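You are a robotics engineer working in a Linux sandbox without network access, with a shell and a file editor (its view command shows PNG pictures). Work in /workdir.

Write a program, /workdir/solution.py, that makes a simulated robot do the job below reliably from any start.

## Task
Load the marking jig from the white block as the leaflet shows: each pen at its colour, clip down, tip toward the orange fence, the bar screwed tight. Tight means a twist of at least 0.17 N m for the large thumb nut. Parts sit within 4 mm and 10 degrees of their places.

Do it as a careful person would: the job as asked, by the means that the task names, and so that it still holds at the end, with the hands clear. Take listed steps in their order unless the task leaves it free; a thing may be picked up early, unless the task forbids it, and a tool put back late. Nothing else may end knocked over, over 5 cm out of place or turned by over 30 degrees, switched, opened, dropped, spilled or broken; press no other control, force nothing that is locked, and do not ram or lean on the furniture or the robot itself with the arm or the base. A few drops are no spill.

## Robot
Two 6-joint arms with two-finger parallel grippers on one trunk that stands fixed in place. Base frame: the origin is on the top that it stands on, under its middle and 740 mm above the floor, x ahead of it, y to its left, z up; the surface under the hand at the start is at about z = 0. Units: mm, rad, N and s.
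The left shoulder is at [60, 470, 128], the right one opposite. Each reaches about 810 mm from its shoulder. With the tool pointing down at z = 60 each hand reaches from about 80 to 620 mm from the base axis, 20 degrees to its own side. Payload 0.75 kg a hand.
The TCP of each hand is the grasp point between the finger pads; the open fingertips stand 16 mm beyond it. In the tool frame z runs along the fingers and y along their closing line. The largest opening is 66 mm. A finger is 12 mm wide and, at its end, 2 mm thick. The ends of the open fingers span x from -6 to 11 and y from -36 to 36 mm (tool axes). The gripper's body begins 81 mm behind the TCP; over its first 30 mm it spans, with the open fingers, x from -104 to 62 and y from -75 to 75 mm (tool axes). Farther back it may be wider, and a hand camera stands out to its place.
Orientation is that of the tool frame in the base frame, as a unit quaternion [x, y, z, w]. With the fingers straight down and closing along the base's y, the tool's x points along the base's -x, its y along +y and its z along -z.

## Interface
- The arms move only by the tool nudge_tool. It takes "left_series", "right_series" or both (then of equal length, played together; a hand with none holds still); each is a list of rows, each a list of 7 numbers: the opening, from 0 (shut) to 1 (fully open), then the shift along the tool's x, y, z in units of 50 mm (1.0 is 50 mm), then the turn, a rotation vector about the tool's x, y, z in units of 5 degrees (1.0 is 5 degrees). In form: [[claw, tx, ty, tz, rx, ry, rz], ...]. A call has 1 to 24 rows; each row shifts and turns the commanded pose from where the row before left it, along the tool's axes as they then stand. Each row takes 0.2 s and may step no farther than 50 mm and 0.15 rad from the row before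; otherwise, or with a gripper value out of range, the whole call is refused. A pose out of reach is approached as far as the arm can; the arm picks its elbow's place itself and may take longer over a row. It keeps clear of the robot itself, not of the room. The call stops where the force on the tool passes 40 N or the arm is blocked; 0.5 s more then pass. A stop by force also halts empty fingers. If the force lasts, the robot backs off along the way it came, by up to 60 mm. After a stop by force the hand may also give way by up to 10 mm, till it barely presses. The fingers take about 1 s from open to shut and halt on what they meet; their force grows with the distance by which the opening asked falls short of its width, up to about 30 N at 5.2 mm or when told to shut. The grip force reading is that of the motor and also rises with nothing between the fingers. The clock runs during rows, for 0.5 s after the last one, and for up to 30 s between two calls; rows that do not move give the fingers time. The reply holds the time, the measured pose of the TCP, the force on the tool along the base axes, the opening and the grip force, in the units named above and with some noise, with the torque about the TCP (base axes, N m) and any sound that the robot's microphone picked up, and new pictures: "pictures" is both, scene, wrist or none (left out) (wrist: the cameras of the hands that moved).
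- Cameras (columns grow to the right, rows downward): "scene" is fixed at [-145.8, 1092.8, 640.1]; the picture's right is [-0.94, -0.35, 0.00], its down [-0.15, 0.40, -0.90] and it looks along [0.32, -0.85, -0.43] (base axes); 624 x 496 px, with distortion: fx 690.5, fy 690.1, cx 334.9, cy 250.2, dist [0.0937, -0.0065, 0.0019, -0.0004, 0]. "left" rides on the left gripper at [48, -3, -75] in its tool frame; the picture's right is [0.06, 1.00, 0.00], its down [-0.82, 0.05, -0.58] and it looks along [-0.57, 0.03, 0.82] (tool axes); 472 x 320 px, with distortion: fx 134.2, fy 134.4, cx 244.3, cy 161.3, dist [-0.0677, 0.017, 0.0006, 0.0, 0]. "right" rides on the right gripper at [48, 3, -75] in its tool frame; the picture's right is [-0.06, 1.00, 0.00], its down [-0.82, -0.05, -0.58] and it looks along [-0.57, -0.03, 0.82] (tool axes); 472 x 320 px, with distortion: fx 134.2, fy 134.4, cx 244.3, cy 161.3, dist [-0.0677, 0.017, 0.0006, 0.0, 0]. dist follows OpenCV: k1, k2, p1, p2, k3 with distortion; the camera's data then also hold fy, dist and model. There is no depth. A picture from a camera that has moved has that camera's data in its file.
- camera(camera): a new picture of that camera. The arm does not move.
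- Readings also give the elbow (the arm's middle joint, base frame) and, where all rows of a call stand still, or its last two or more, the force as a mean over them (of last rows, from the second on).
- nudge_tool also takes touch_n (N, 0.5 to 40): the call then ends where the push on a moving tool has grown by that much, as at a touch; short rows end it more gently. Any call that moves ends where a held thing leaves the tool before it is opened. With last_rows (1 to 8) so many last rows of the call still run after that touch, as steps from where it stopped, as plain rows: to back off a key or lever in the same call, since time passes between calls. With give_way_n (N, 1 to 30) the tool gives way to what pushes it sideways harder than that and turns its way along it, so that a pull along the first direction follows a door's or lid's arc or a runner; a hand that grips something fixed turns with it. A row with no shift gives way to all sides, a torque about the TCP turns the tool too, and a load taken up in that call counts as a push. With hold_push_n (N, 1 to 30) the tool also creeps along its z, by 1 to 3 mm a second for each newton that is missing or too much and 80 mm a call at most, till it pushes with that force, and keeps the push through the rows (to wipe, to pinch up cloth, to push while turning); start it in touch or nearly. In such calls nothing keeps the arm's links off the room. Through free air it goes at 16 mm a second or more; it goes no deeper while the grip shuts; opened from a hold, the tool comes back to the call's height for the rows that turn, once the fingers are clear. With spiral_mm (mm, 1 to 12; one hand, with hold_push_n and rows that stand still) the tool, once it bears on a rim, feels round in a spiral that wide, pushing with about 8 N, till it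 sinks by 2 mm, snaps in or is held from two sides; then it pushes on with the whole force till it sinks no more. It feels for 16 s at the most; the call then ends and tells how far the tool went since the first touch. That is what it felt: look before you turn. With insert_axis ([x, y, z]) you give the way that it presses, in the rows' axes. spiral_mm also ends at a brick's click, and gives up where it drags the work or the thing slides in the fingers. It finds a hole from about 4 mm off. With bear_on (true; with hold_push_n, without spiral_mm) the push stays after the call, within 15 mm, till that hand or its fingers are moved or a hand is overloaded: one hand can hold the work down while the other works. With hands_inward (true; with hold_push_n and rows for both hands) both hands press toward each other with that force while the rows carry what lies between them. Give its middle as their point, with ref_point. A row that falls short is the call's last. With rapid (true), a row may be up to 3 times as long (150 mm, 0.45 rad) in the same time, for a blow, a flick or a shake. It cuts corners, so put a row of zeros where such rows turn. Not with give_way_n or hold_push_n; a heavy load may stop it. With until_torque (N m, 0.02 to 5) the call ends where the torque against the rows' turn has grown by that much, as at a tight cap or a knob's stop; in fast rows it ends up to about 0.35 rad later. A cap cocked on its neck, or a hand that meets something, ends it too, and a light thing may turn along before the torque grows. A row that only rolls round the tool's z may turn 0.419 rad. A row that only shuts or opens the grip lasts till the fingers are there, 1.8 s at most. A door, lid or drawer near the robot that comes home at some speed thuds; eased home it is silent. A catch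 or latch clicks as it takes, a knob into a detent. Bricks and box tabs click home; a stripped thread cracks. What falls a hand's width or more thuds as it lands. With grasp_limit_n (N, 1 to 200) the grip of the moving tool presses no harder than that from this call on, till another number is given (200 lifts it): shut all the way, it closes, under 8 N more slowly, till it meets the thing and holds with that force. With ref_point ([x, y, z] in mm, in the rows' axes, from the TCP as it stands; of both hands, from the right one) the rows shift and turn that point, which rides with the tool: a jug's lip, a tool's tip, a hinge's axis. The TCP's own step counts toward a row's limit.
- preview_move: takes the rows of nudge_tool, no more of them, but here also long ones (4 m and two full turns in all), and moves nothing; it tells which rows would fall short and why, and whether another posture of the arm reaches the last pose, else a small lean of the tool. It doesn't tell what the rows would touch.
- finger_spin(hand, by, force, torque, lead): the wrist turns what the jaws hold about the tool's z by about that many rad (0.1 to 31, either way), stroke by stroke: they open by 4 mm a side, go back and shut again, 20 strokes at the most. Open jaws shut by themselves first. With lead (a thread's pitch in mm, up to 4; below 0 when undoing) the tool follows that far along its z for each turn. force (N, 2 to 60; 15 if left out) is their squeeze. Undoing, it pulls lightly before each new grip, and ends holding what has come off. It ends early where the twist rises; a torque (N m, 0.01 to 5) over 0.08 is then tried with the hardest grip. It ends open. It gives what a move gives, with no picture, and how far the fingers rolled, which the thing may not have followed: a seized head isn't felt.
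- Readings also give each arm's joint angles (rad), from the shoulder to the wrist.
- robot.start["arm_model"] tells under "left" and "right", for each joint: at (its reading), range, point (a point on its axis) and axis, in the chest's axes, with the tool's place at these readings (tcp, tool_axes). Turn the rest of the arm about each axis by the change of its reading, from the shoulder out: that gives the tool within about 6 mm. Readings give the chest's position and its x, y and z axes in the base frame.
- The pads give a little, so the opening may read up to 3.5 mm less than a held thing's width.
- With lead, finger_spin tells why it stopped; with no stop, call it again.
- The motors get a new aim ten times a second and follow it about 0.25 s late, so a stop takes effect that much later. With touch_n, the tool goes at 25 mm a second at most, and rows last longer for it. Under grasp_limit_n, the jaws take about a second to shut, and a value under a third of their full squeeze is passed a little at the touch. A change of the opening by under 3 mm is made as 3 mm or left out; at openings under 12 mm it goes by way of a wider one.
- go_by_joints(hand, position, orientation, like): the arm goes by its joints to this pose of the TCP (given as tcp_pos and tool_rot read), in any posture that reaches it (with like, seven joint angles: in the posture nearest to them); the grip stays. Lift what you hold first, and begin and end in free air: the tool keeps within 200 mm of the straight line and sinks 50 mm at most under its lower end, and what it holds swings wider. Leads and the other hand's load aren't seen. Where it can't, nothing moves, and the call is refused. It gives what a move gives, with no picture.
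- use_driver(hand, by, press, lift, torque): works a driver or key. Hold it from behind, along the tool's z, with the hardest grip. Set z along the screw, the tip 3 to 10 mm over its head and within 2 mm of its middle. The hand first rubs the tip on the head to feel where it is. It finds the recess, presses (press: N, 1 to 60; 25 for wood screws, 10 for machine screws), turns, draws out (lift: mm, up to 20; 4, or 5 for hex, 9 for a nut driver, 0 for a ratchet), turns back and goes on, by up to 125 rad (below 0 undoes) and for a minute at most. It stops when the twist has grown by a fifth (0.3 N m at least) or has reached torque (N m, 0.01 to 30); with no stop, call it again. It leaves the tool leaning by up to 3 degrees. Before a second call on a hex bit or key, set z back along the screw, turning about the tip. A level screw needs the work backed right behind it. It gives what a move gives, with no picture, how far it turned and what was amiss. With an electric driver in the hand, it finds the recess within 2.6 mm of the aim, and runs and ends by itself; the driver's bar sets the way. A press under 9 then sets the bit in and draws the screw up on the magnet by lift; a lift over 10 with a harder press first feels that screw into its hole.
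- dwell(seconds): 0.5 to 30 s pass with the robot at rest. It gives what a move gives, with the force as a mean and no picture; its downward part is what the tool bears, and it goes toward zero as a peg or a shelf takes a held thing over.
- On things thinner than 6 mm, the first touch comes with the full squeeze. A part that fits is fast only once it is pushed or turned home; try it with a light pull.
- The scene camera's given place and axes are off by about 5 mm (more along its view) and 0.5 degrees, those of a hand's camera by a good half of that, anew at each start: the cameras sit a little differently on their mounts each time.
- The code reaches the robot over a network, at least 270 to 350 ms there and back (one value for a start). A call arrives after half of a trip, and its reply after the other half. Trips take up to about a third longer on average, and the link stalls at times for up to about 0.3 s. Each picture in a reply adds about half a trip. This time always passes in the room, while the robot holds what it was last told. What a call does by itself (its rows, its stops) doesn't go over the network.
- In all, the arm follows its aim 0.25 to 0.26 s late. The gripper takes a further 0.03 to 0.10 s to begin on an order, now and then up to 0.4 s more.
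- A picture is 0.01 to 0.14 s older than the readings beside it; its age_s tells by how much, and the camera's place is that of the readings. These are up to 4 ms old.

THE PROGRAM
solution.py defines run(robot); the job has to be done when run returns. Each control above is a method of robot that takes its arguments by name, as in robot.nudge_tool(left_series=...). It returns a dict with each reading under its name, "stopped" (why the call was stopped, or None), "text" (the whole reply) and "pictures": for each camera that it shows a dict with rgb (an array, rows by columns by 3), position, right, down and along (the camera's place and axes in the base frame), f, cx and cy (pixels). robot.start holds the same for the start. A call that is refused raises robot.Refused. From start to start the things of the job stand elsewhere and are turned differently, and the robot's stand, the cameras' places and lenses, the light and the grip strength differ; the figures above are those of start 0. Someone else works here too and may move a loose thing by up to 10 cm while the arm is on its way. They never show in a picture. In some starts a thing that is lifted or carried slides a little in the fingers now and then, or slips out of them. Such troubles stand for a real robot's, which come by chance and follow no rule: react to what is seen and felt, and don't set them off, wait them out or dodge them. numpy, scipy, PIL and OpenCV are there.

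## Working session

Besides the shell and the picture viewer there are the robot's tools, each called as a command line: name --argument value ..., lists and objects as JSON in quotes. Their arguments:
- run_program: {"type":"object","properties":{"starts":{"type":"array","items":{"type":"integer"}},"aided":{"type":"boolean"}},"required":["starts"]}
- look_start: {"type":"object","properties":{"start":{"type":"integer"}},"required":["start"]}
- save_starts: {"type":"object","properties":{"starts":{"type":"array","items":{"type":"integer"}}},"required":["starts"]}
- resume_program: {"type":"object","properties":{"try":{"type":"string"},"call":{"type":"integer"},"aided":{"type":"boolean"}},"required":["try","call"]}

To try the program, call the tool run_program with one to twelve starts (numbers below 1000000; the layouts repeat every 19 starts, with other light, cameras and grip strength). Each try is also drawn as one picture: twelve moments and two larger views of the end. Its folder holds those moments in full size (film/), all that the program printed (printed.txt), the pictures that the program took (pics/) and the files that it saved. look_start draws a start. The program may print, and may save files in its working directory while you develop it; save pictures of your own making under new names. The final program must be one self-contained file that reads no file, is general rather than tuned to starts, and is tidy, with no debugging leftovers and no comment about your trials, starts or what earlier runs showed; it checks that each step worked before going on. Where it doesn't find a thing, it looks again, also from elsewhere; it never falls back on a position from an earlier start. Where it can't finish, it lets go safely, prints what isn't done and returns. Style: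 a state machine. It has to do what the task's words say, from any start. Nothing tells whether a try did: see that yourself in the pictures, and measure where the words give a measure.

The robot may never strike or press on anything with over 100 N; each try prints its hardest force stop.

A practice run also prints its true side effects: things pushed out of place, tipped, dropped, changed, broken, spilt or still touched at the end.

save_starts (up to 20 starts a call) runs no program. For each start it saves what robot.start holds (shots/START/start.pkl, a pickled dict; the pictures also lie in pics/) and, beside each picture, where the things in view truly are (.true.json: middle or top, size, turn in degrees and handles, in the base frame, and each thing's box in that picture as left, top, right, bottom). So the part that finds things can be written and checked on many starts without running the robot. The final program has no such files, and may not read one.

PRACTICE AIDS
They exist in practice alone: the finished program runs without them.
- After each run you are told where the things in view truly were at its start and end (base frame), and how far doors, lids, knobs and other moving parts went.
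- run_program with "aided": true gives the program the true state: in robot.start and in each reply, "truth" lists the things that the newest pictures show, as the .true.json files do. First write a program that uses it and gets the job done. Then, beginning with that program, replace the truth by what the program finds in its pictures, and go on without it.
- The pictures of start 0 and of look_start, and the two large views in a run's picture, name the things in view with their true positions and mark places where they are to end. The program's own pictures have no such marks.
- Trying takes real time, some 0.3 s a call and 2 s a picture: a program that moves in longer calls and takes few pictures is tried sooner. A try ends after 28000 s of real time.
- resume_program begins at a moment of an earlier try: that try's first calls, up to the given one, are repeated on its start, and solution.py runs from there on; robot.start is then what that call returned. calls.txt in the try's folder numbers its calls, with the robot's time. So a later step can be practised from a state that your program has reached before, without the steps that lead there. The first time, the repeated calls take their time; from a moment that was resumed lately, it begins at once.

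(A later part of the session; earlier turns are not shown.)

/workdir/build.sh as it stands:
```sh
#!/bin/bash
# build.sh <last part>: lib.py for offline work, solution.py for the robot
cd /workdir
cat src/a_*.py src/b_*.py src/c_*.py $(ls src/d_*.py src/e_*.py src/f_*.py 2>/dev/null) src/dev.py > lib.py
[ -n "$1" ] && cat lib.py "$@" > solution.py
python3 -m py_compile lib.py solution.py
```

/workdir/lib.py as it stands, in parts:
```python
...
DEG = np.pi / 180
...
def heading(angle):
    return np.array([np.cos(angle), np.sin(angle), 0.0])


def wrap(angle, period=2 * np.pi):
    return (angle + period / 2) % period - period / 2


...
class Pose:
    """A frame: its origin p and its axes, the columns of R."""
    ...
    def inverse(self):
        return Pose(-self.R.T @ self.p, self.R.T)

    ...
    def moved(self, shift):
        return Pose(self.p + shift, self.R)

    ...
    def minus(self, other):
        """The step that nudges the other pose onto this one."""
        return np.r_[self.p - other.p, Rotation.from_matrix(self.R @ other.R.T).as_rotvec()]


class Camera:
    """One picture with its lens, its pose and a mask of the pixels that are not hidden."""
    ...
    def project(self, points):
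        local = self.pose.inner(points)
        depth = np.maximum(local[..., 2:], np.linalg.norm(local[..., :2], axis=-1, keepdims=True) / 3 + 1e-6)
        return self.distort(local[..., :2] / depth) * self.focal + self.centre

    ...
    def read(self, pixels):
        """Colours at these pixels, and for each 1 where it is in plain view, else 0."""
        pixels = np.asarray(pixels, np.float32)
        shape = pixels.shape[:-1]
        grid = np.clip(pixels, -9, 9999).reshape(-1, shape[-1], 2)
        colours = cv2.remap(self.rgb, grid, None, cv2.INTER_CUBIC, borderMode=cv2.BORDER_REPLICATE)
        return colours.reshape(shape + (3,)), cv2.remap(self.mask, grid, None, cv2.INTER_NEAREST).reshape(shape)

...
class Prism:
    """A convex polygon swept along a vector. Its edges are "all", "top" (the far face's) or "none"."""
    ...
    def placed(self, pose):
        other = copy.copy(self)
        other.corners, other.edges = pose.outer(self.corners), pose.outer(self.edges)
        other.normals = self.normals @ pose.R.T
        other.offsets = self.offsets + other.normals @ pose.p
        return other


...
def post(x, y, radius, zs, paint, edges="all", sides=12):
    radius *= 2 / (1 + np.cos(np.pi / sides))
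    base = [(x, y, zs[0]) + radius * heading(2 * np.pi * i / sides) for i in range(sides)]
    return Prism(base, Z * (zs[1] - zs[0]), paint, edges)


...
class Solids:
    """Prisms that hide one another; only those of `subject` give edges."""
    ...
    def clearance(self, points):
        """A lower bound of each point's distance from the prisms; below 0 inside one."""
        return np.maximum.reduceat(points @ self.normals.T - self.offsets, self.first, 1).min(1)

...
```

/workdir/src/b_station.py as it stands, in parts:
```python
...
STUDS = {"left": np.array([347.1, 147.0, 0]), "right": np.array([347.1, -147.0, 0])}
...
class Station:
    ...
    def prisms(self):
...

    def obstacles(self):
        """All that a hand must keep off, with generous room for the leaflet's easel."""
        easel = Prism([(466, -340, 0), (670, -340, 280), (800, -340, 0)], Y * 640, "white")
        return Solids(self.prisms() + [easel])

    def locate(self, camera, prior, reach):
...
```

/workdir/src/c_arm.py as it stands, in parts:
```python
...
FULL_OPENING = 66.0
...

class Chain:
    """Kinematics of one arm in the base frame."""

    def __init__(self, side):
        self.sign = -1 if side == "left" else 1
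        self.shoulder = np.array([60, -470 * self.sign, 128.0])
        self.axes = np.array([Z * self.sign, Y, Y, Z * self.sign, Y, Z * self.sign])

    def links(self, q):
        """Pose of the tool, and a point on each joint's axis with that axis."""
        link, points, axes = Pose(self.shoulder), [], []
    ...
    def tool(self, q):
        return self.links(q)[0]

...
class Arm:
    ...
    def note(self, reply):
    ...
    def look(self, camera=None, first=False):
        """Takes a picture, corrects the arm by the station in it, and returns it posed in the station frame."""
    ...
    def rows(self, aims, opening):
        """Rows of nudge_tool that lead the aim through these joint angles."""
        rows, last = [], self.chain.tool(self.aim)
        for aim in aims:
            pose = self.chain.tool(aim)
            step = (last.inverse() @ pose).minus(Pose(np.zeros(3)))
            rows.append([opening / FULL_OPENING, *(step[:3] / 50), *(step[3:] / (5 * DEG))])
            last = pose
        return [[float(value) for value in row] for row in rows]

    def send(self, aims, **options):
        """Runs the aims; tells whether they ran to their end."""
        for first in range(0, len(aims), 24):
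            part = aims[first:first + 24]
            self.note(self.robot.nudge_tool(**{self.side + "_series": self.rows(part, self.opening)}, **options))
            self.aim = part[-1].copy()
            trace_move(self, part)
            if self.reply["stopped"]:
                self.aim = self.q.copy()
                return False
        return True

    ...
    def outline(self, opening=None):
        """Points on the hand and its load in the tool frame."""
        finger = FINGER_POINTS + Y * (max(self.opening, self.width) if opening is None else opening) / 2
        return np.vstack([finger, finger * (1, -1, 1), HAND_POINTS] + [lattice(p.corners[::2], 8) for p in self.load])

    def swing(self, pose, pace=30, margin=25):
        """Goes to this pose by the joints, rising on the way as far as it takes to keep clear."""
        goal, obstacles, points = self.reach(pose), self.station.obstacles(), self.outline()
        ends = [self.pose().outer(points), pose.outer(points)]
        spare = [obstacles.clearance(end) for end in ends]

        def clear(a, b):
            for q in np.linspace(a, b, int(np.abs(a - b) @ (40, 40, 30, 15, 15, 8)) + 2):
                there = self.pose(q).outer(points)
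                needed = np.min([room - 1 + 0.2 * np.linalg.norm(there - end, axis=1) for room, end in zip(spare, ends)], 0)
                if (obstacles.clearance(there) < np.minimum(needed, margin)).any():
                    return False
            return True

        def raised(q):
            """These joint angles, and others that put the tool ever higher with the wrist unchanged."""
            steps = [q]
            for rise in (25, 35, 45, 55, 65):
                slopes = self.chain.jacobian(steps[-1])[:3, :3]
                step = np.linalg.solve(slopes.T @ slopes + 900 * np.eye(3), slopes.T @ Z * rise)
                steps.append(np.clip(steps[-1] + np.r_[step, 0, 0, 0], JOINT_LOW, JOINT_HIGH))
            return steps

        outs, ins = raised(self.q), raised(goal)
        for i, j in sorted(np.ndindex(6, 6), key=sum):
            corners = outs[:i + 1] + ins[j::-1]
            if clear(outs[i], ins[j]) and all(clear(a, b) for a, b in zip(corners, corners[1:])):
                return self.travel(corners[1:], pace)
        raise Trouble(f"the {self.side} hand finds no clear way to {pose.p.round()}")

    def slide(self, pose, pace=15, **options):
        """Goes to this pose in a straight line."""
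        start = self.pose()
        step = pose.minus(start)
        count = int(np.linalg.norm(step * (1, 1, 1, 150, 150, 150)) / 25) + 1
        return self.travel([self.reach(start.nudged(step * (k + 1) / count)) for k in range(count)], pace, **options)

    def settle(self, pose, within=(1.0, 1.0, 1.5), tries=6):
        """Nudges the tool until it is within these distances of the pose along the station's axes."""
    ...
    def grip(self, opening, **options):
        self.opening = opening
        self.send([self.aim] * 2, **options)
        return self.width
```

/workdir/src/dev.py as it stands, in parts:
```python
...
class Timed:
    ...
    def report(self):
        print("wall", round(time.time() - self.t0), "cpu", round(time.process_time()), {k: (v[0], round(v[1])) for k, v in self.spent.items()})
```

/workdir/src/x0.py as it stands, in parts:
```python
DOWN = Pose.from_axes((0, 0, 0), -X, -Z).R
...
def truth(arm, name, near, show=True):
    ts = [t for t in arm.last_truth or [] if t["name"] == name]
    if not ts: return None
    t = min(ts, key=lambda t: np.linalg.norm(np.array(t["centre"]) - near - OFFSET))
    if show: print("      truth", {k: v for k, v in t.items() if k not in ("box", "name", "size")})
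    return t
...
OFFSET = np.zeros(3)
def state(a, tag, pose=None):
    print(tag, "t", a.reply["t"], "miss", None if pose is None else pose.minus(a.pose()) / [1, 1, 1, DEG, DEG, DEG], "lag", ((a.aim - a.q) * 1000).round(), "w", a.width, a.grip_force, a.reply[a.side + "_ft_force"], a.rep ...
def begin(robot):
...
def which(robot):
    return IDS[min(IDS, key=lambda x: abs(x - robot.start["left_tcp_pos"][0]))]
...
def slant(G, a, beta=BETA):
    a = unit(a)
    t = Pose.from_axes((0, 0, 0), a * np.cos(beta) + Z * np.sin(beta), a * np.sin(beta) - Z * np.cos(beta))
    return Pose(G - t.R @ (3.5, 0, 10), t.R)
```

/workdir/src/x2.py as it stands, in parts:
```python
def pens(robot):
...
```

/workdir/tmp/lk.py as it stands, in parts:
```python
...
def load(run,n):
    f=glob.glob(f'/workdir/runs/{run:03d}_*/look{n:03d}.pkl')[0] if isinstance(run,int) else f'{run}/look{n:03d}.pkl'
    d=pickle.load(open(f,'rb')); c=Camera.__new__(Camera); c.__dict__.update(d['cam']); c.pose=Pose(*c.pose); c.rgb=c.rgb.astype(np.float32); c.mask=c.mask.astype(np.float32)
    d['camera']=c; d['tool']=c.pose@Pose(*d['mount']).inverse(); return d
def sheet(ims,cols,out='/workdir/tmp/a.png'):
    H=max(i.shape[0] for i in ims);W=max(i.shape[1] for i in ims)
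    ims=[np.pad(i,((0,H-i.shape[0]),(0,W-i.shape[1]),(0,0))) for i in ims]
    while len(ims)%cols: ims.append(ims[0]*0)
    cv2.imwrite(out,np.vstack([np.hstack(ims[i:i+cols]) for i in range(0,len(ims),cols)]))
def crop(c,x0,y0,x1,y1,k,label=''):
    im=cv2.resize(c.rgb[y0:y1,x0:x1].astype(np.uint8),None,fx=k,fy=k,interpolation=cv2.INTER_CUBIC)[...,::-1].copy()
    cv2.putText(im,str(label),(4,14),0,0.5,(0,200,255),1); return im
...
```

```bash
cd /workdir && cat runs/007_start12/printed.txt | cut -c1-200 | head -30; ls runs/007_start12/*.pkl runs/007_start10/*.pkl | wc -l; python3 - <<'E'
import sys; sys.path.insert(0,'/workdir/tmp')
from lk import *
ims=[]
for run,ns in (('runs/007_start12',range(1,12)),('runs/007_start10',range(6,13))):
    for n in ns:
        try: d=load(run,n)
        except Exception as e: continue
        ims.append(crop(d['camera'],0,0,472,320,0.8,f'{run[-2:]} {n}'))
sheet(ims,4)
for s in range(19):
    st=pickle.load(open(f'shots/{s}/start.pkl','rb')); print(s, st['pictures']['scene']['position'], st['pictures']['scene']['along'])
E
```

```text
look 1 left t=9 n=345 good=0.81 tool [48.82 -2.94  0.75] [-1.17 -0.78 -0.12] sd [1.97 0.76 0.42]
look 2 right t=5 n=318 good=0.80 tool [52.13 -1.74  3.24] [-1.91  0.59  2.82] sd [1.54 0.79 1.07]
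offset [-50.   0.   0.]
      truth {'centre': [429.0, -112.0, 22.0], 'yaw': -91.0, 'tilt': 0, 'foot_top_z': [16.0, 28.0]}
[ 479. -112.   22.] [0.02 1.   0.  ] {(104.0, 39.0, 8.0), (15.0, -86.0, 8.0)}
look 3 right t=18 n=112 good=0.89 tool [ 4.4  -4.94 -1.51] [-0.56  0.61 -0.16] sd [1.69 2.98 2.18]
look 4 right t=21 n=0 good=0.00 tool [0. 0. 0.] [0. 0. 0.] sd [3.9  5.11 3.54]
look 5 right t=24 n=322 good=0.87 tool [ 0.06  0.13 -3.52] [-0.01 -0.42  0.11] sd [0.82 0.33 0.34]
look 6 right t=29 n=687 good=0.75 tool [ 0.39 -0.86  0.68] [-0.21 -0.34  0.01] sd [0.14 0.25 0.24]
look 7 right t=31 n=616 good=0.64 tool [ 0.05 -0.16 -0.55] [-0.03 -0.1  -0.03] sd [0.17 0.36 0.32]
look 8 right t=35 n=277 good=0.58 tool [-0.27 -1.15 -0.3 ] [-0.42  0.16 -0.02] sd [0.38 0.49 0.52]
look 9 right t=37 n=302 good=0.61 tool [0.33 0.51 1.07] [0.08 0.11 0.07] sd [0.35 0.43 0.47]
look 10 right t=39 n=302 good=0.61 tool [-0.12  0.14  0.39] [ 0.06  0.11 -0.04] sd [0.33 0.41 0.45]
wall 52 cpu 6 {'go_by_joints': (2, 2), 'nudge_tool': (12, 28), 'camera': (10, 15)}
Traceback (most recent call last):
  File "solution.py", line 1013, in run
    pens(robot) if n in (3, 5) else bars(robot, n in (0, 17, 2))
                                    ~~~~^^^^^^^^^^^^^^^^^^^^^^^^
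  File "solution.py", line 987, in bars
    try: R.swing(tilt(N + d, deg)); R.look()
         ~~~~~~~^^^^^^^^^^^^^^^^^^
  File "solution.py", line 784, in swing
    return self.travel(corners[1:], pace)
           ~~~~~~~~~~~^^^^^^^^^^^^^^^^^^^
  File "solution.py", line 743, in travel
    if not self.send(aims + aims[-1:], **options):
21
0 [-145.8 1092.8  640.1] [ 0.32 -0.85 -0.43]
1 [-109.3  745.2  385.7] [ 0.49 -0.83 -0.26]
2 [-282.5 -688.7  468.3] [ 0.66  0.67 -0.33]
3 [-327.1 -673.4  340.6] [ 0.73  0.65 -0.2 ]
4 [-329.7 -643.1  574.1] [ 0.67  0.61 -0.42]
5 [-206.4 -805.5  473.2] [ 0.55  0.78 -0.29]
6 [-299.   518.7  495.1] [ 0.72 -0.57 -0.39]
7 [ 79.9 749.7 407.3] [ 0.28 -0.91 -0.31]
8 [ 59.5 746.4 484.5] [ 0.31 -0.84 -0.45]
9 [-380.3 -907.9  568.3] [ 0.53  0.76 -0.37]
10 [ 25.1 841.7 420. ] [ 0.33 -0.9  -0.3 ]
11 [-285.   568.1  370.4] [ 0.74 -0.63 -0.25]
12 [-475.9 -990.6  624.3] [ 0.6   0.71 -0.36]
13 [  67.2 -770.1  391.6] [ 0.28  0.9  -0.32]
14 [ 114.  -765.3  381. ] [ 0.23  0.92 -0.32]
15 [ 77.5 782.1 383.8] [ 0.28 -0.92 -0.26]
16 [118.8 768.4 371.1] [ 0.22 -0.94 -0.26]
17 [ -26.4 1029.3  645. ] [ 0.3  -0.86 -0.42]
18 [ 79.8 742.  455.1] [ 0.3  -0.88 -0.37]
```

View /workdir/tmp/a.png

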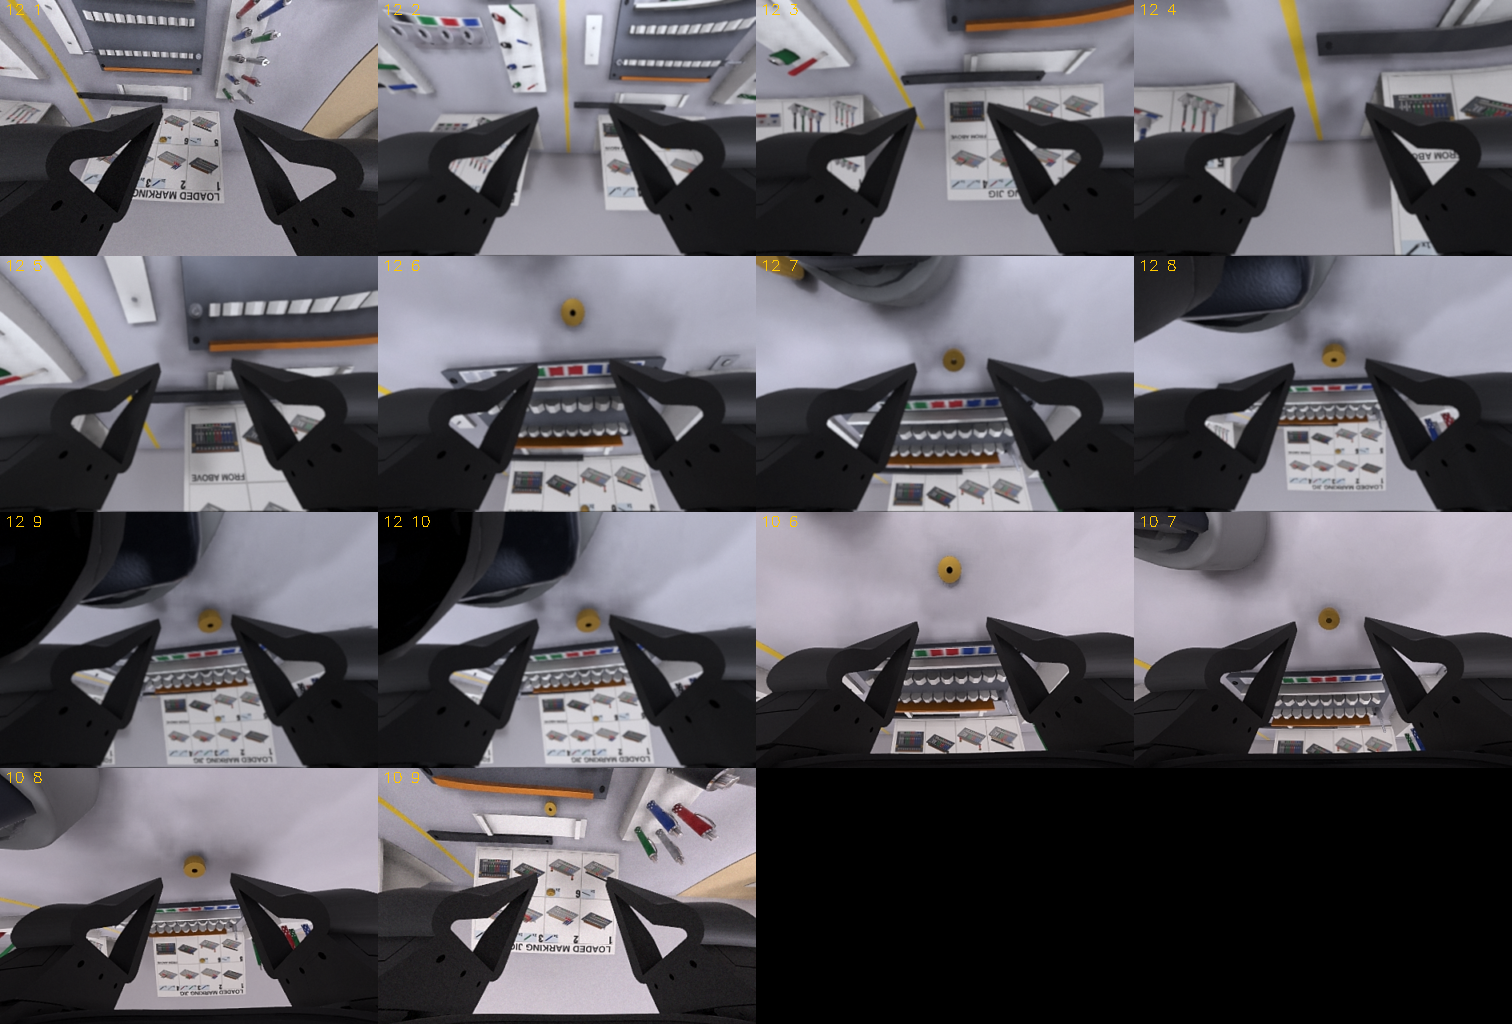

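```bash
cd /workdir && python3 - <<'E'
import sys; sys.path.insert(0,'/workdir/tmp')
from lk import *
ims=[]
for s in (0,2,9,12,6,17):
    st=pickle.load(open(f'shots/{s}/start.pkl','rb')); c=Camera(st['pictures']['scene'])
    im=crop(c,0,0,624,496,1,s)
    for z in range(0,600,100):
        for x,col in ((0,(0,255,0)),(-100,(0,0,255)),(-200,(255,0,0))):
            p=c.project(np.array([x,0,z],float)); cv2.circle(im,tuple(p.round().astype(int)),2,col,-1)
    ims.append(im)
sheet(ims,3)
E
```

```text
(no output)
```

View /workdir/tmp/a.png

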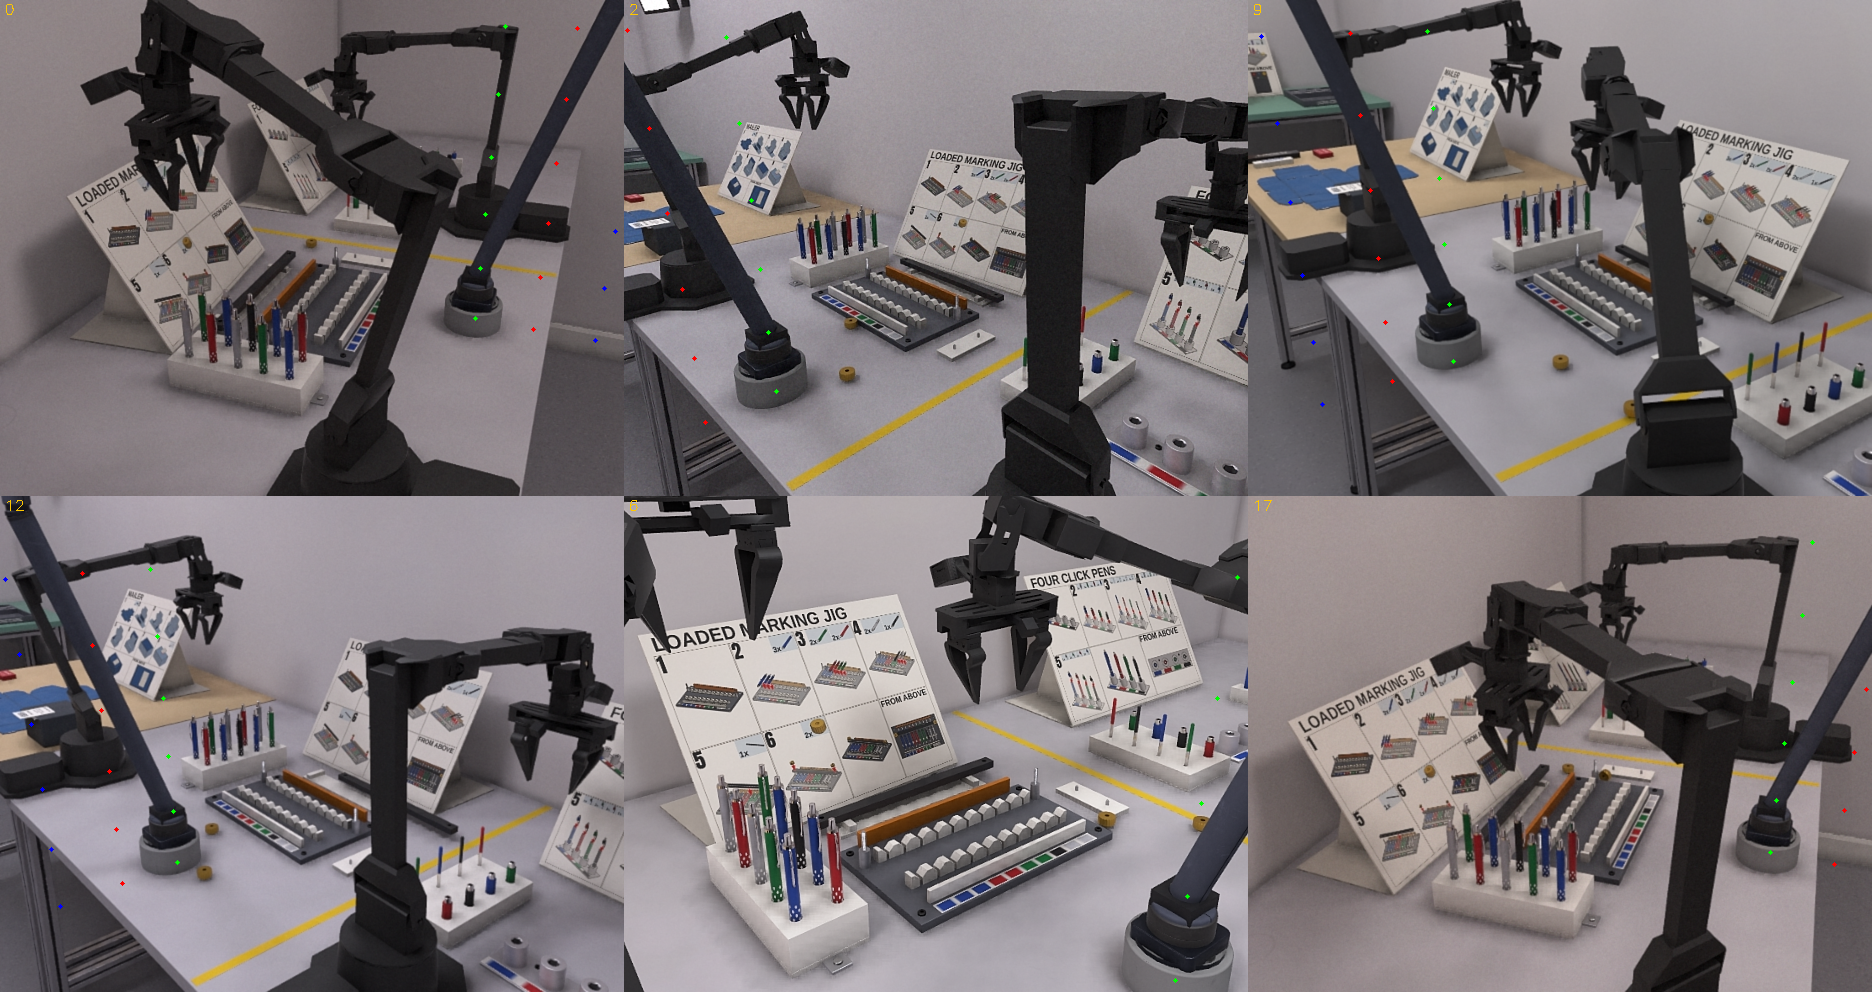

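```bash
cd /workdir && python3 - <<'E'
import re
p='src/c_arm.py'; s=open(p).read()
s=s.replace("""        rows, last = [], self.chain.tool(self.aim)
        for aim in aims:
            pose = self.chain.tool(aim)
            step = (last.inverse() @ pose).minus(Pose(np.zeros(3)))
            rows.append([opening / FULL_OPENING, *(step[:3] / 50), *(step[3:] / (5 * DEG))])
            last = pose
        return [[float(value) for value in row] for row in rows]
""","""        rows, last = [], self.chain.tool(self.aim)
        for aim in aims:
            pose = self.chain.tool(aim)
            step = (last.inverse() @ pose).minus(Pose(np.zeros(3)))
            rows.append([min(opening / FULL_OPENING, 1), *(step[:3] / 50), *(step[3:] / (5 * DEG))])
            last = pose
        return [[float(value) for value in row] for row in rows]
""")
s=s.replace("""        for first in range(0, len(aims), 24):
""","""        aims = [q for a, b in zip([self.aim] + aims, aims) for q in np.linspace(a, b, self.strides(a, b) + 1)[1:]]
        for first in range(0, len(aims), 24):
""")
s=s.replace("""    def send(self, aims""","""    def strides(self, a, b):
        \"\"\"How many rows it takes from one aim to the next.\"\"\"
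        step = self.chain.tool(b).minus(self.chain.tool(a))
        return int(max(np.linalg.norm(step[:3]) / 46, np.linalg.norm(step[3:]) / 0.14)) + 1

    def send(self, aims""")
s=s.replace("spare = [obstacles.clearance(end) for end in ends]","spare = [np.minimum(obstacles.clearance(end), 4) for end in ends]")
s=s.replace("self.station.obstacles(), self.outline()","self.obstacles(), self.outline()")
s=s.replace("""    def swing(self""","""    def obstacles(self):
        base = Pose(self.error[:3])
        return Solids(self.station.obstacles() + [p.placed(base) for p in POLE])

    def swing(self""")
s=s.replace("""

class Chain:""","""POLE = [post(0, 0, 53, (0, 52), "black"), post(0, 0, 43, (52, 115), "black"),
        Prism([25 * heading(k * np.pi / 4) + Z * 100 for k in range(8)], np.array([-200, 0, 600]), "black")]


class Chain:""",1)
open(p,'w').write(s)
p='src/b_station.py'; s=open(p).read()
s=s.replace("return Solids(self.prisms() + [easel])","return self.prisms() + [easel]")
open(p,'w').write(s)
E
cat > src/x4.py <<'E'
def nuts(robot, n):
    S, L, R = begin(robot)
    bar = truth(R, "clamp bar", np.zeros(3)) or truth(L, "clamp bar", np.zeros(3))
    B = np.array(bar["centre"]) - OFFSET; along = heading(wrap(bar["yaw"] * DEG - np.pi / 2, np.pi) + np.pi / 2)
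    R.swing(Pose((300, -300, 250), DOWN))
    hold = slant(B + Z * 3.5, -along)
    L.opening = 36
    L.swing(hold.moved(Z * 35)); L.look()
    L.slide(hold, pace=6); L.settle(hold)
    L.grip(0); L.look()
    here = L.pose()
    L.slide(here.moved(Z * 60), pace=8)
    put = slant(np.array([347.1, 0, 43.5]), -Y)
    L.slide(put.moved(Z * 45)); L.look()
    L.slide(put.moved(Z * 30), pace=4); L.settle(put.moved(Z * 30), (0.6, 0.6, 1.5)); L.look(); truth(L, "clamp bar", B)
    L.slide(put, pace=4); state(L, "down", put)
    L.grip(30); L.slide(L.pose().moved(Z * 50)); L.look(); truth(L, "clamp bar", B)
    L.swing(Pose((260, 300, 300), DOWN))
    R.swing(Pose((300, -180, 260), DOWN)); R.look()
    N = np.array(truth(R, "large thumb nut", np.array([300, -200, 0]))["centre"]) - OFFSET
    R.opening = 45
    at = Pose((N[0], N[1], 19), DOWN)
    R.swing(at.moved(Z * 40)); R.look()
    R.slide(at, pace=6); R.settle(at); state(R, "at", at); R.look()
    R.grip(0, grasp_limit_n=200); state(R, "grip", at); R.look()
    R.slide(at.moved(Z * 90)); R.look(); truth(R, "large thumb nut", N)
    on = Pose(STUDS["right"] + Z * (58 + 19), DOWN)
    R.slide(on.moved(Z * 30)); R.look()
    R.slide(on.moved(Z * 6), pace=4); R.settle(on.moved(Z * 6), (0.6, 0.6, 1.5)); state(R, "over", on); R.look(); truth(R, "large thumb nut", on.p)
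    R.slide(on.moved(Z * -4), pace=3); state(R, "on", on); R.look(); truth(R, "large thumb nut", on.p)
    for k in range(8):
        r = robot.finger_spin(hand="right", by=6.3 if k < 2 else 31, force=15, torque=0.25, lead=1.0)
        R.note(r); R.aim = R.q.copy(); print(r["text"][:900], {k: v for k, v in r.items() if k not in ("text", "truth", "pictures") and not k.startswith(("left", "chest"))}); state(R, "spun", on); print(R.q)
        R.look(); truth(R, "large thumb nut", on.p)
        if r["stopped"]: break
    R.opening = 45
    R.slide(R.pose().moved(Z * 50)); R.look()
def run(robot):
    n = which(robot); robot = Timed(robot)
    try:
        pens(robot) if n in (3, 5) else nuts(robot, n)
    finally:
        robot.report()
E
./build.sh src/x0.py src/x2.py src/x4.py && python3 - <<'E'
import json,glob
for s in range(19):
    seen={}
    for f in glob.glob(f'/workdir/shots/{s}/pics/*.true.json'):
        for t in json.load(open(f))['things']:
            if t['name'] in('large thumb nut','clamp bar'): seen[tuple(t['centre'])]=(t['name'][-3:],t['yaw'],t['tilt'])
    print(s,seen)
E
```

```text
0 {(403.0, 45.0, 22.0): ('bar', -90.0, 0), (395.0, -204.0, 8.0): ('nut', 79.0, 0), (155.0, -211.0, 8.0): ('nut', 26.0, 0)}
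1 {(460.0, 0.0, 22.0): ('bar', -90.0, 0), (417.0, -150.0, 8.0): ('nut', -86.0, 0), (230.0, -281.0, 8.0): ('nut', 86.0, 0)}
2 {(460.0, 100.0, 22.0): ('bar', -90.0, 0), (94.0, -58.0, 8.0): ('nut', -146.0, 0), (194.0, 86.0, 8.0): ('nut', -110.0, 0)}
3 {(460.0, 0.0, 22.0): ('bar', -90.0, 0), (310.0, -217.0, 16.0): ('nut', -152.0, 0), (111.0, -116.0, 8.0): ('nut', 168.0, 0)}
4 {(453.0, -39.0, 20.0): ('bar', -89.0, 5), (208.0, -156.0, 8.0): ('nut', 30.0, 0), (239.0, -207.0, 8.0): ('nut', 109.0, 0)}
5 {(375.0, 67.0, 20.0): ('bar', -81.0, 1), (402.0, -142.0, 8.0): ('nut', -86.0, 0), (107.0, 81.0, 8.0): ('nut', -75.0, 0)}
6 {(467.0, -4.0, 22.0): ('bar', -89.0, 0), (152.0, -278.0, 8.0): ('nut', 91.0, 0), (241.0, -184.0, 8.0): ('nut', -145.0, 0)}
7 {(448.0, -37.0, 22.0): ('bar', -84.0, 0), (167.0, -69.0, 8.0): ('nut', -143.0, 0), (201.0, -178.0, 8.0): ('nut', -126.0, 0)}
8 {(378.0, 17.0, 15.0): ('bar', 95.0, 3), (355.0, -283.0, 8.0): ('nut', -174.0, 0), (184.0, -273.0, 8.0): ('nut', -99.0, 0)}
9 {(460.0, 0.0, 22.0): ('bar', -90.0, 0), (120.0, -136.0, 8.0): ('nut', 171.0, 0), (135.0, -292.0, 8.0): ('nut', -152.0, 0)}
10 {(495.0, -64.0, 6.0): ('bar', 90.0, 0), (107.0, 93.0, 8.0): ('nut', -113.0, 0), (420.0, 100.0, 8.0): ('nut', -38.0, 0)}
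11 {(460.0, 0.0, 22.0): ('bar', -90.0, 0), (166.0, 106.0, 8.0): ('nut', 107.0, 0), (411.0, -169.0, 8.0): ('nut', -38.0, 0)}
12 {(429.0, -112.0, 22.0): ('bar', -91.0, 0), (15.0, -86.0, 8.0): ('nut', -17.0, 0), (104.0, 39.0, 8.0): ('nut', -96.0, 0)}
13 {(460.0, 0.0, 22.0): ('bar', -90.0, 0), (449.0, -262.0, 8.0): ('nut', 58.0, 0), (91.0, -237.0, 8.0): ('nut', 84.0, 0)}
14 {(460.0, 0.0, 22.0): ('bar', -90.0, 0), (178.0, -192.0, 8.0): ('nut', -41.0, 0), (247.0, -297.0, 8.0): ('nut', -171.0, 0)}
15 {(448.0, 48.0, 22.0): ('bar', -96.0, 0), (191.0, -94.0, 8.0): ('nut', 44.0, 0), (116.0, -291.0, 8.0): ('nut', -1.0, 0)}
16 {(441.0, -26.0, 15.0): ('bar', -104.0, 3), (308.0, -294.0, 8.0): ('nut', 17.0, 0), (136.0, -274.0, 8.0): ('nut', -45.0, 0)}
17 {(460.0, 0.0, 22.0): ('bar', -90.0, 0), (421.0, -193.0, 8.0): ('nut', 173.0, 0), (335.0, -181.0, 13.0): ('nut', 165.0, 90)}
18 {(460.0, 0.0, 22.0): ('bar', -90.0, 0), (157.0, -77.0, 8.0): ('nut', -111.0, 0), (191.0, -202.0, 8.0): ('nut', 109.0, 0)}
```

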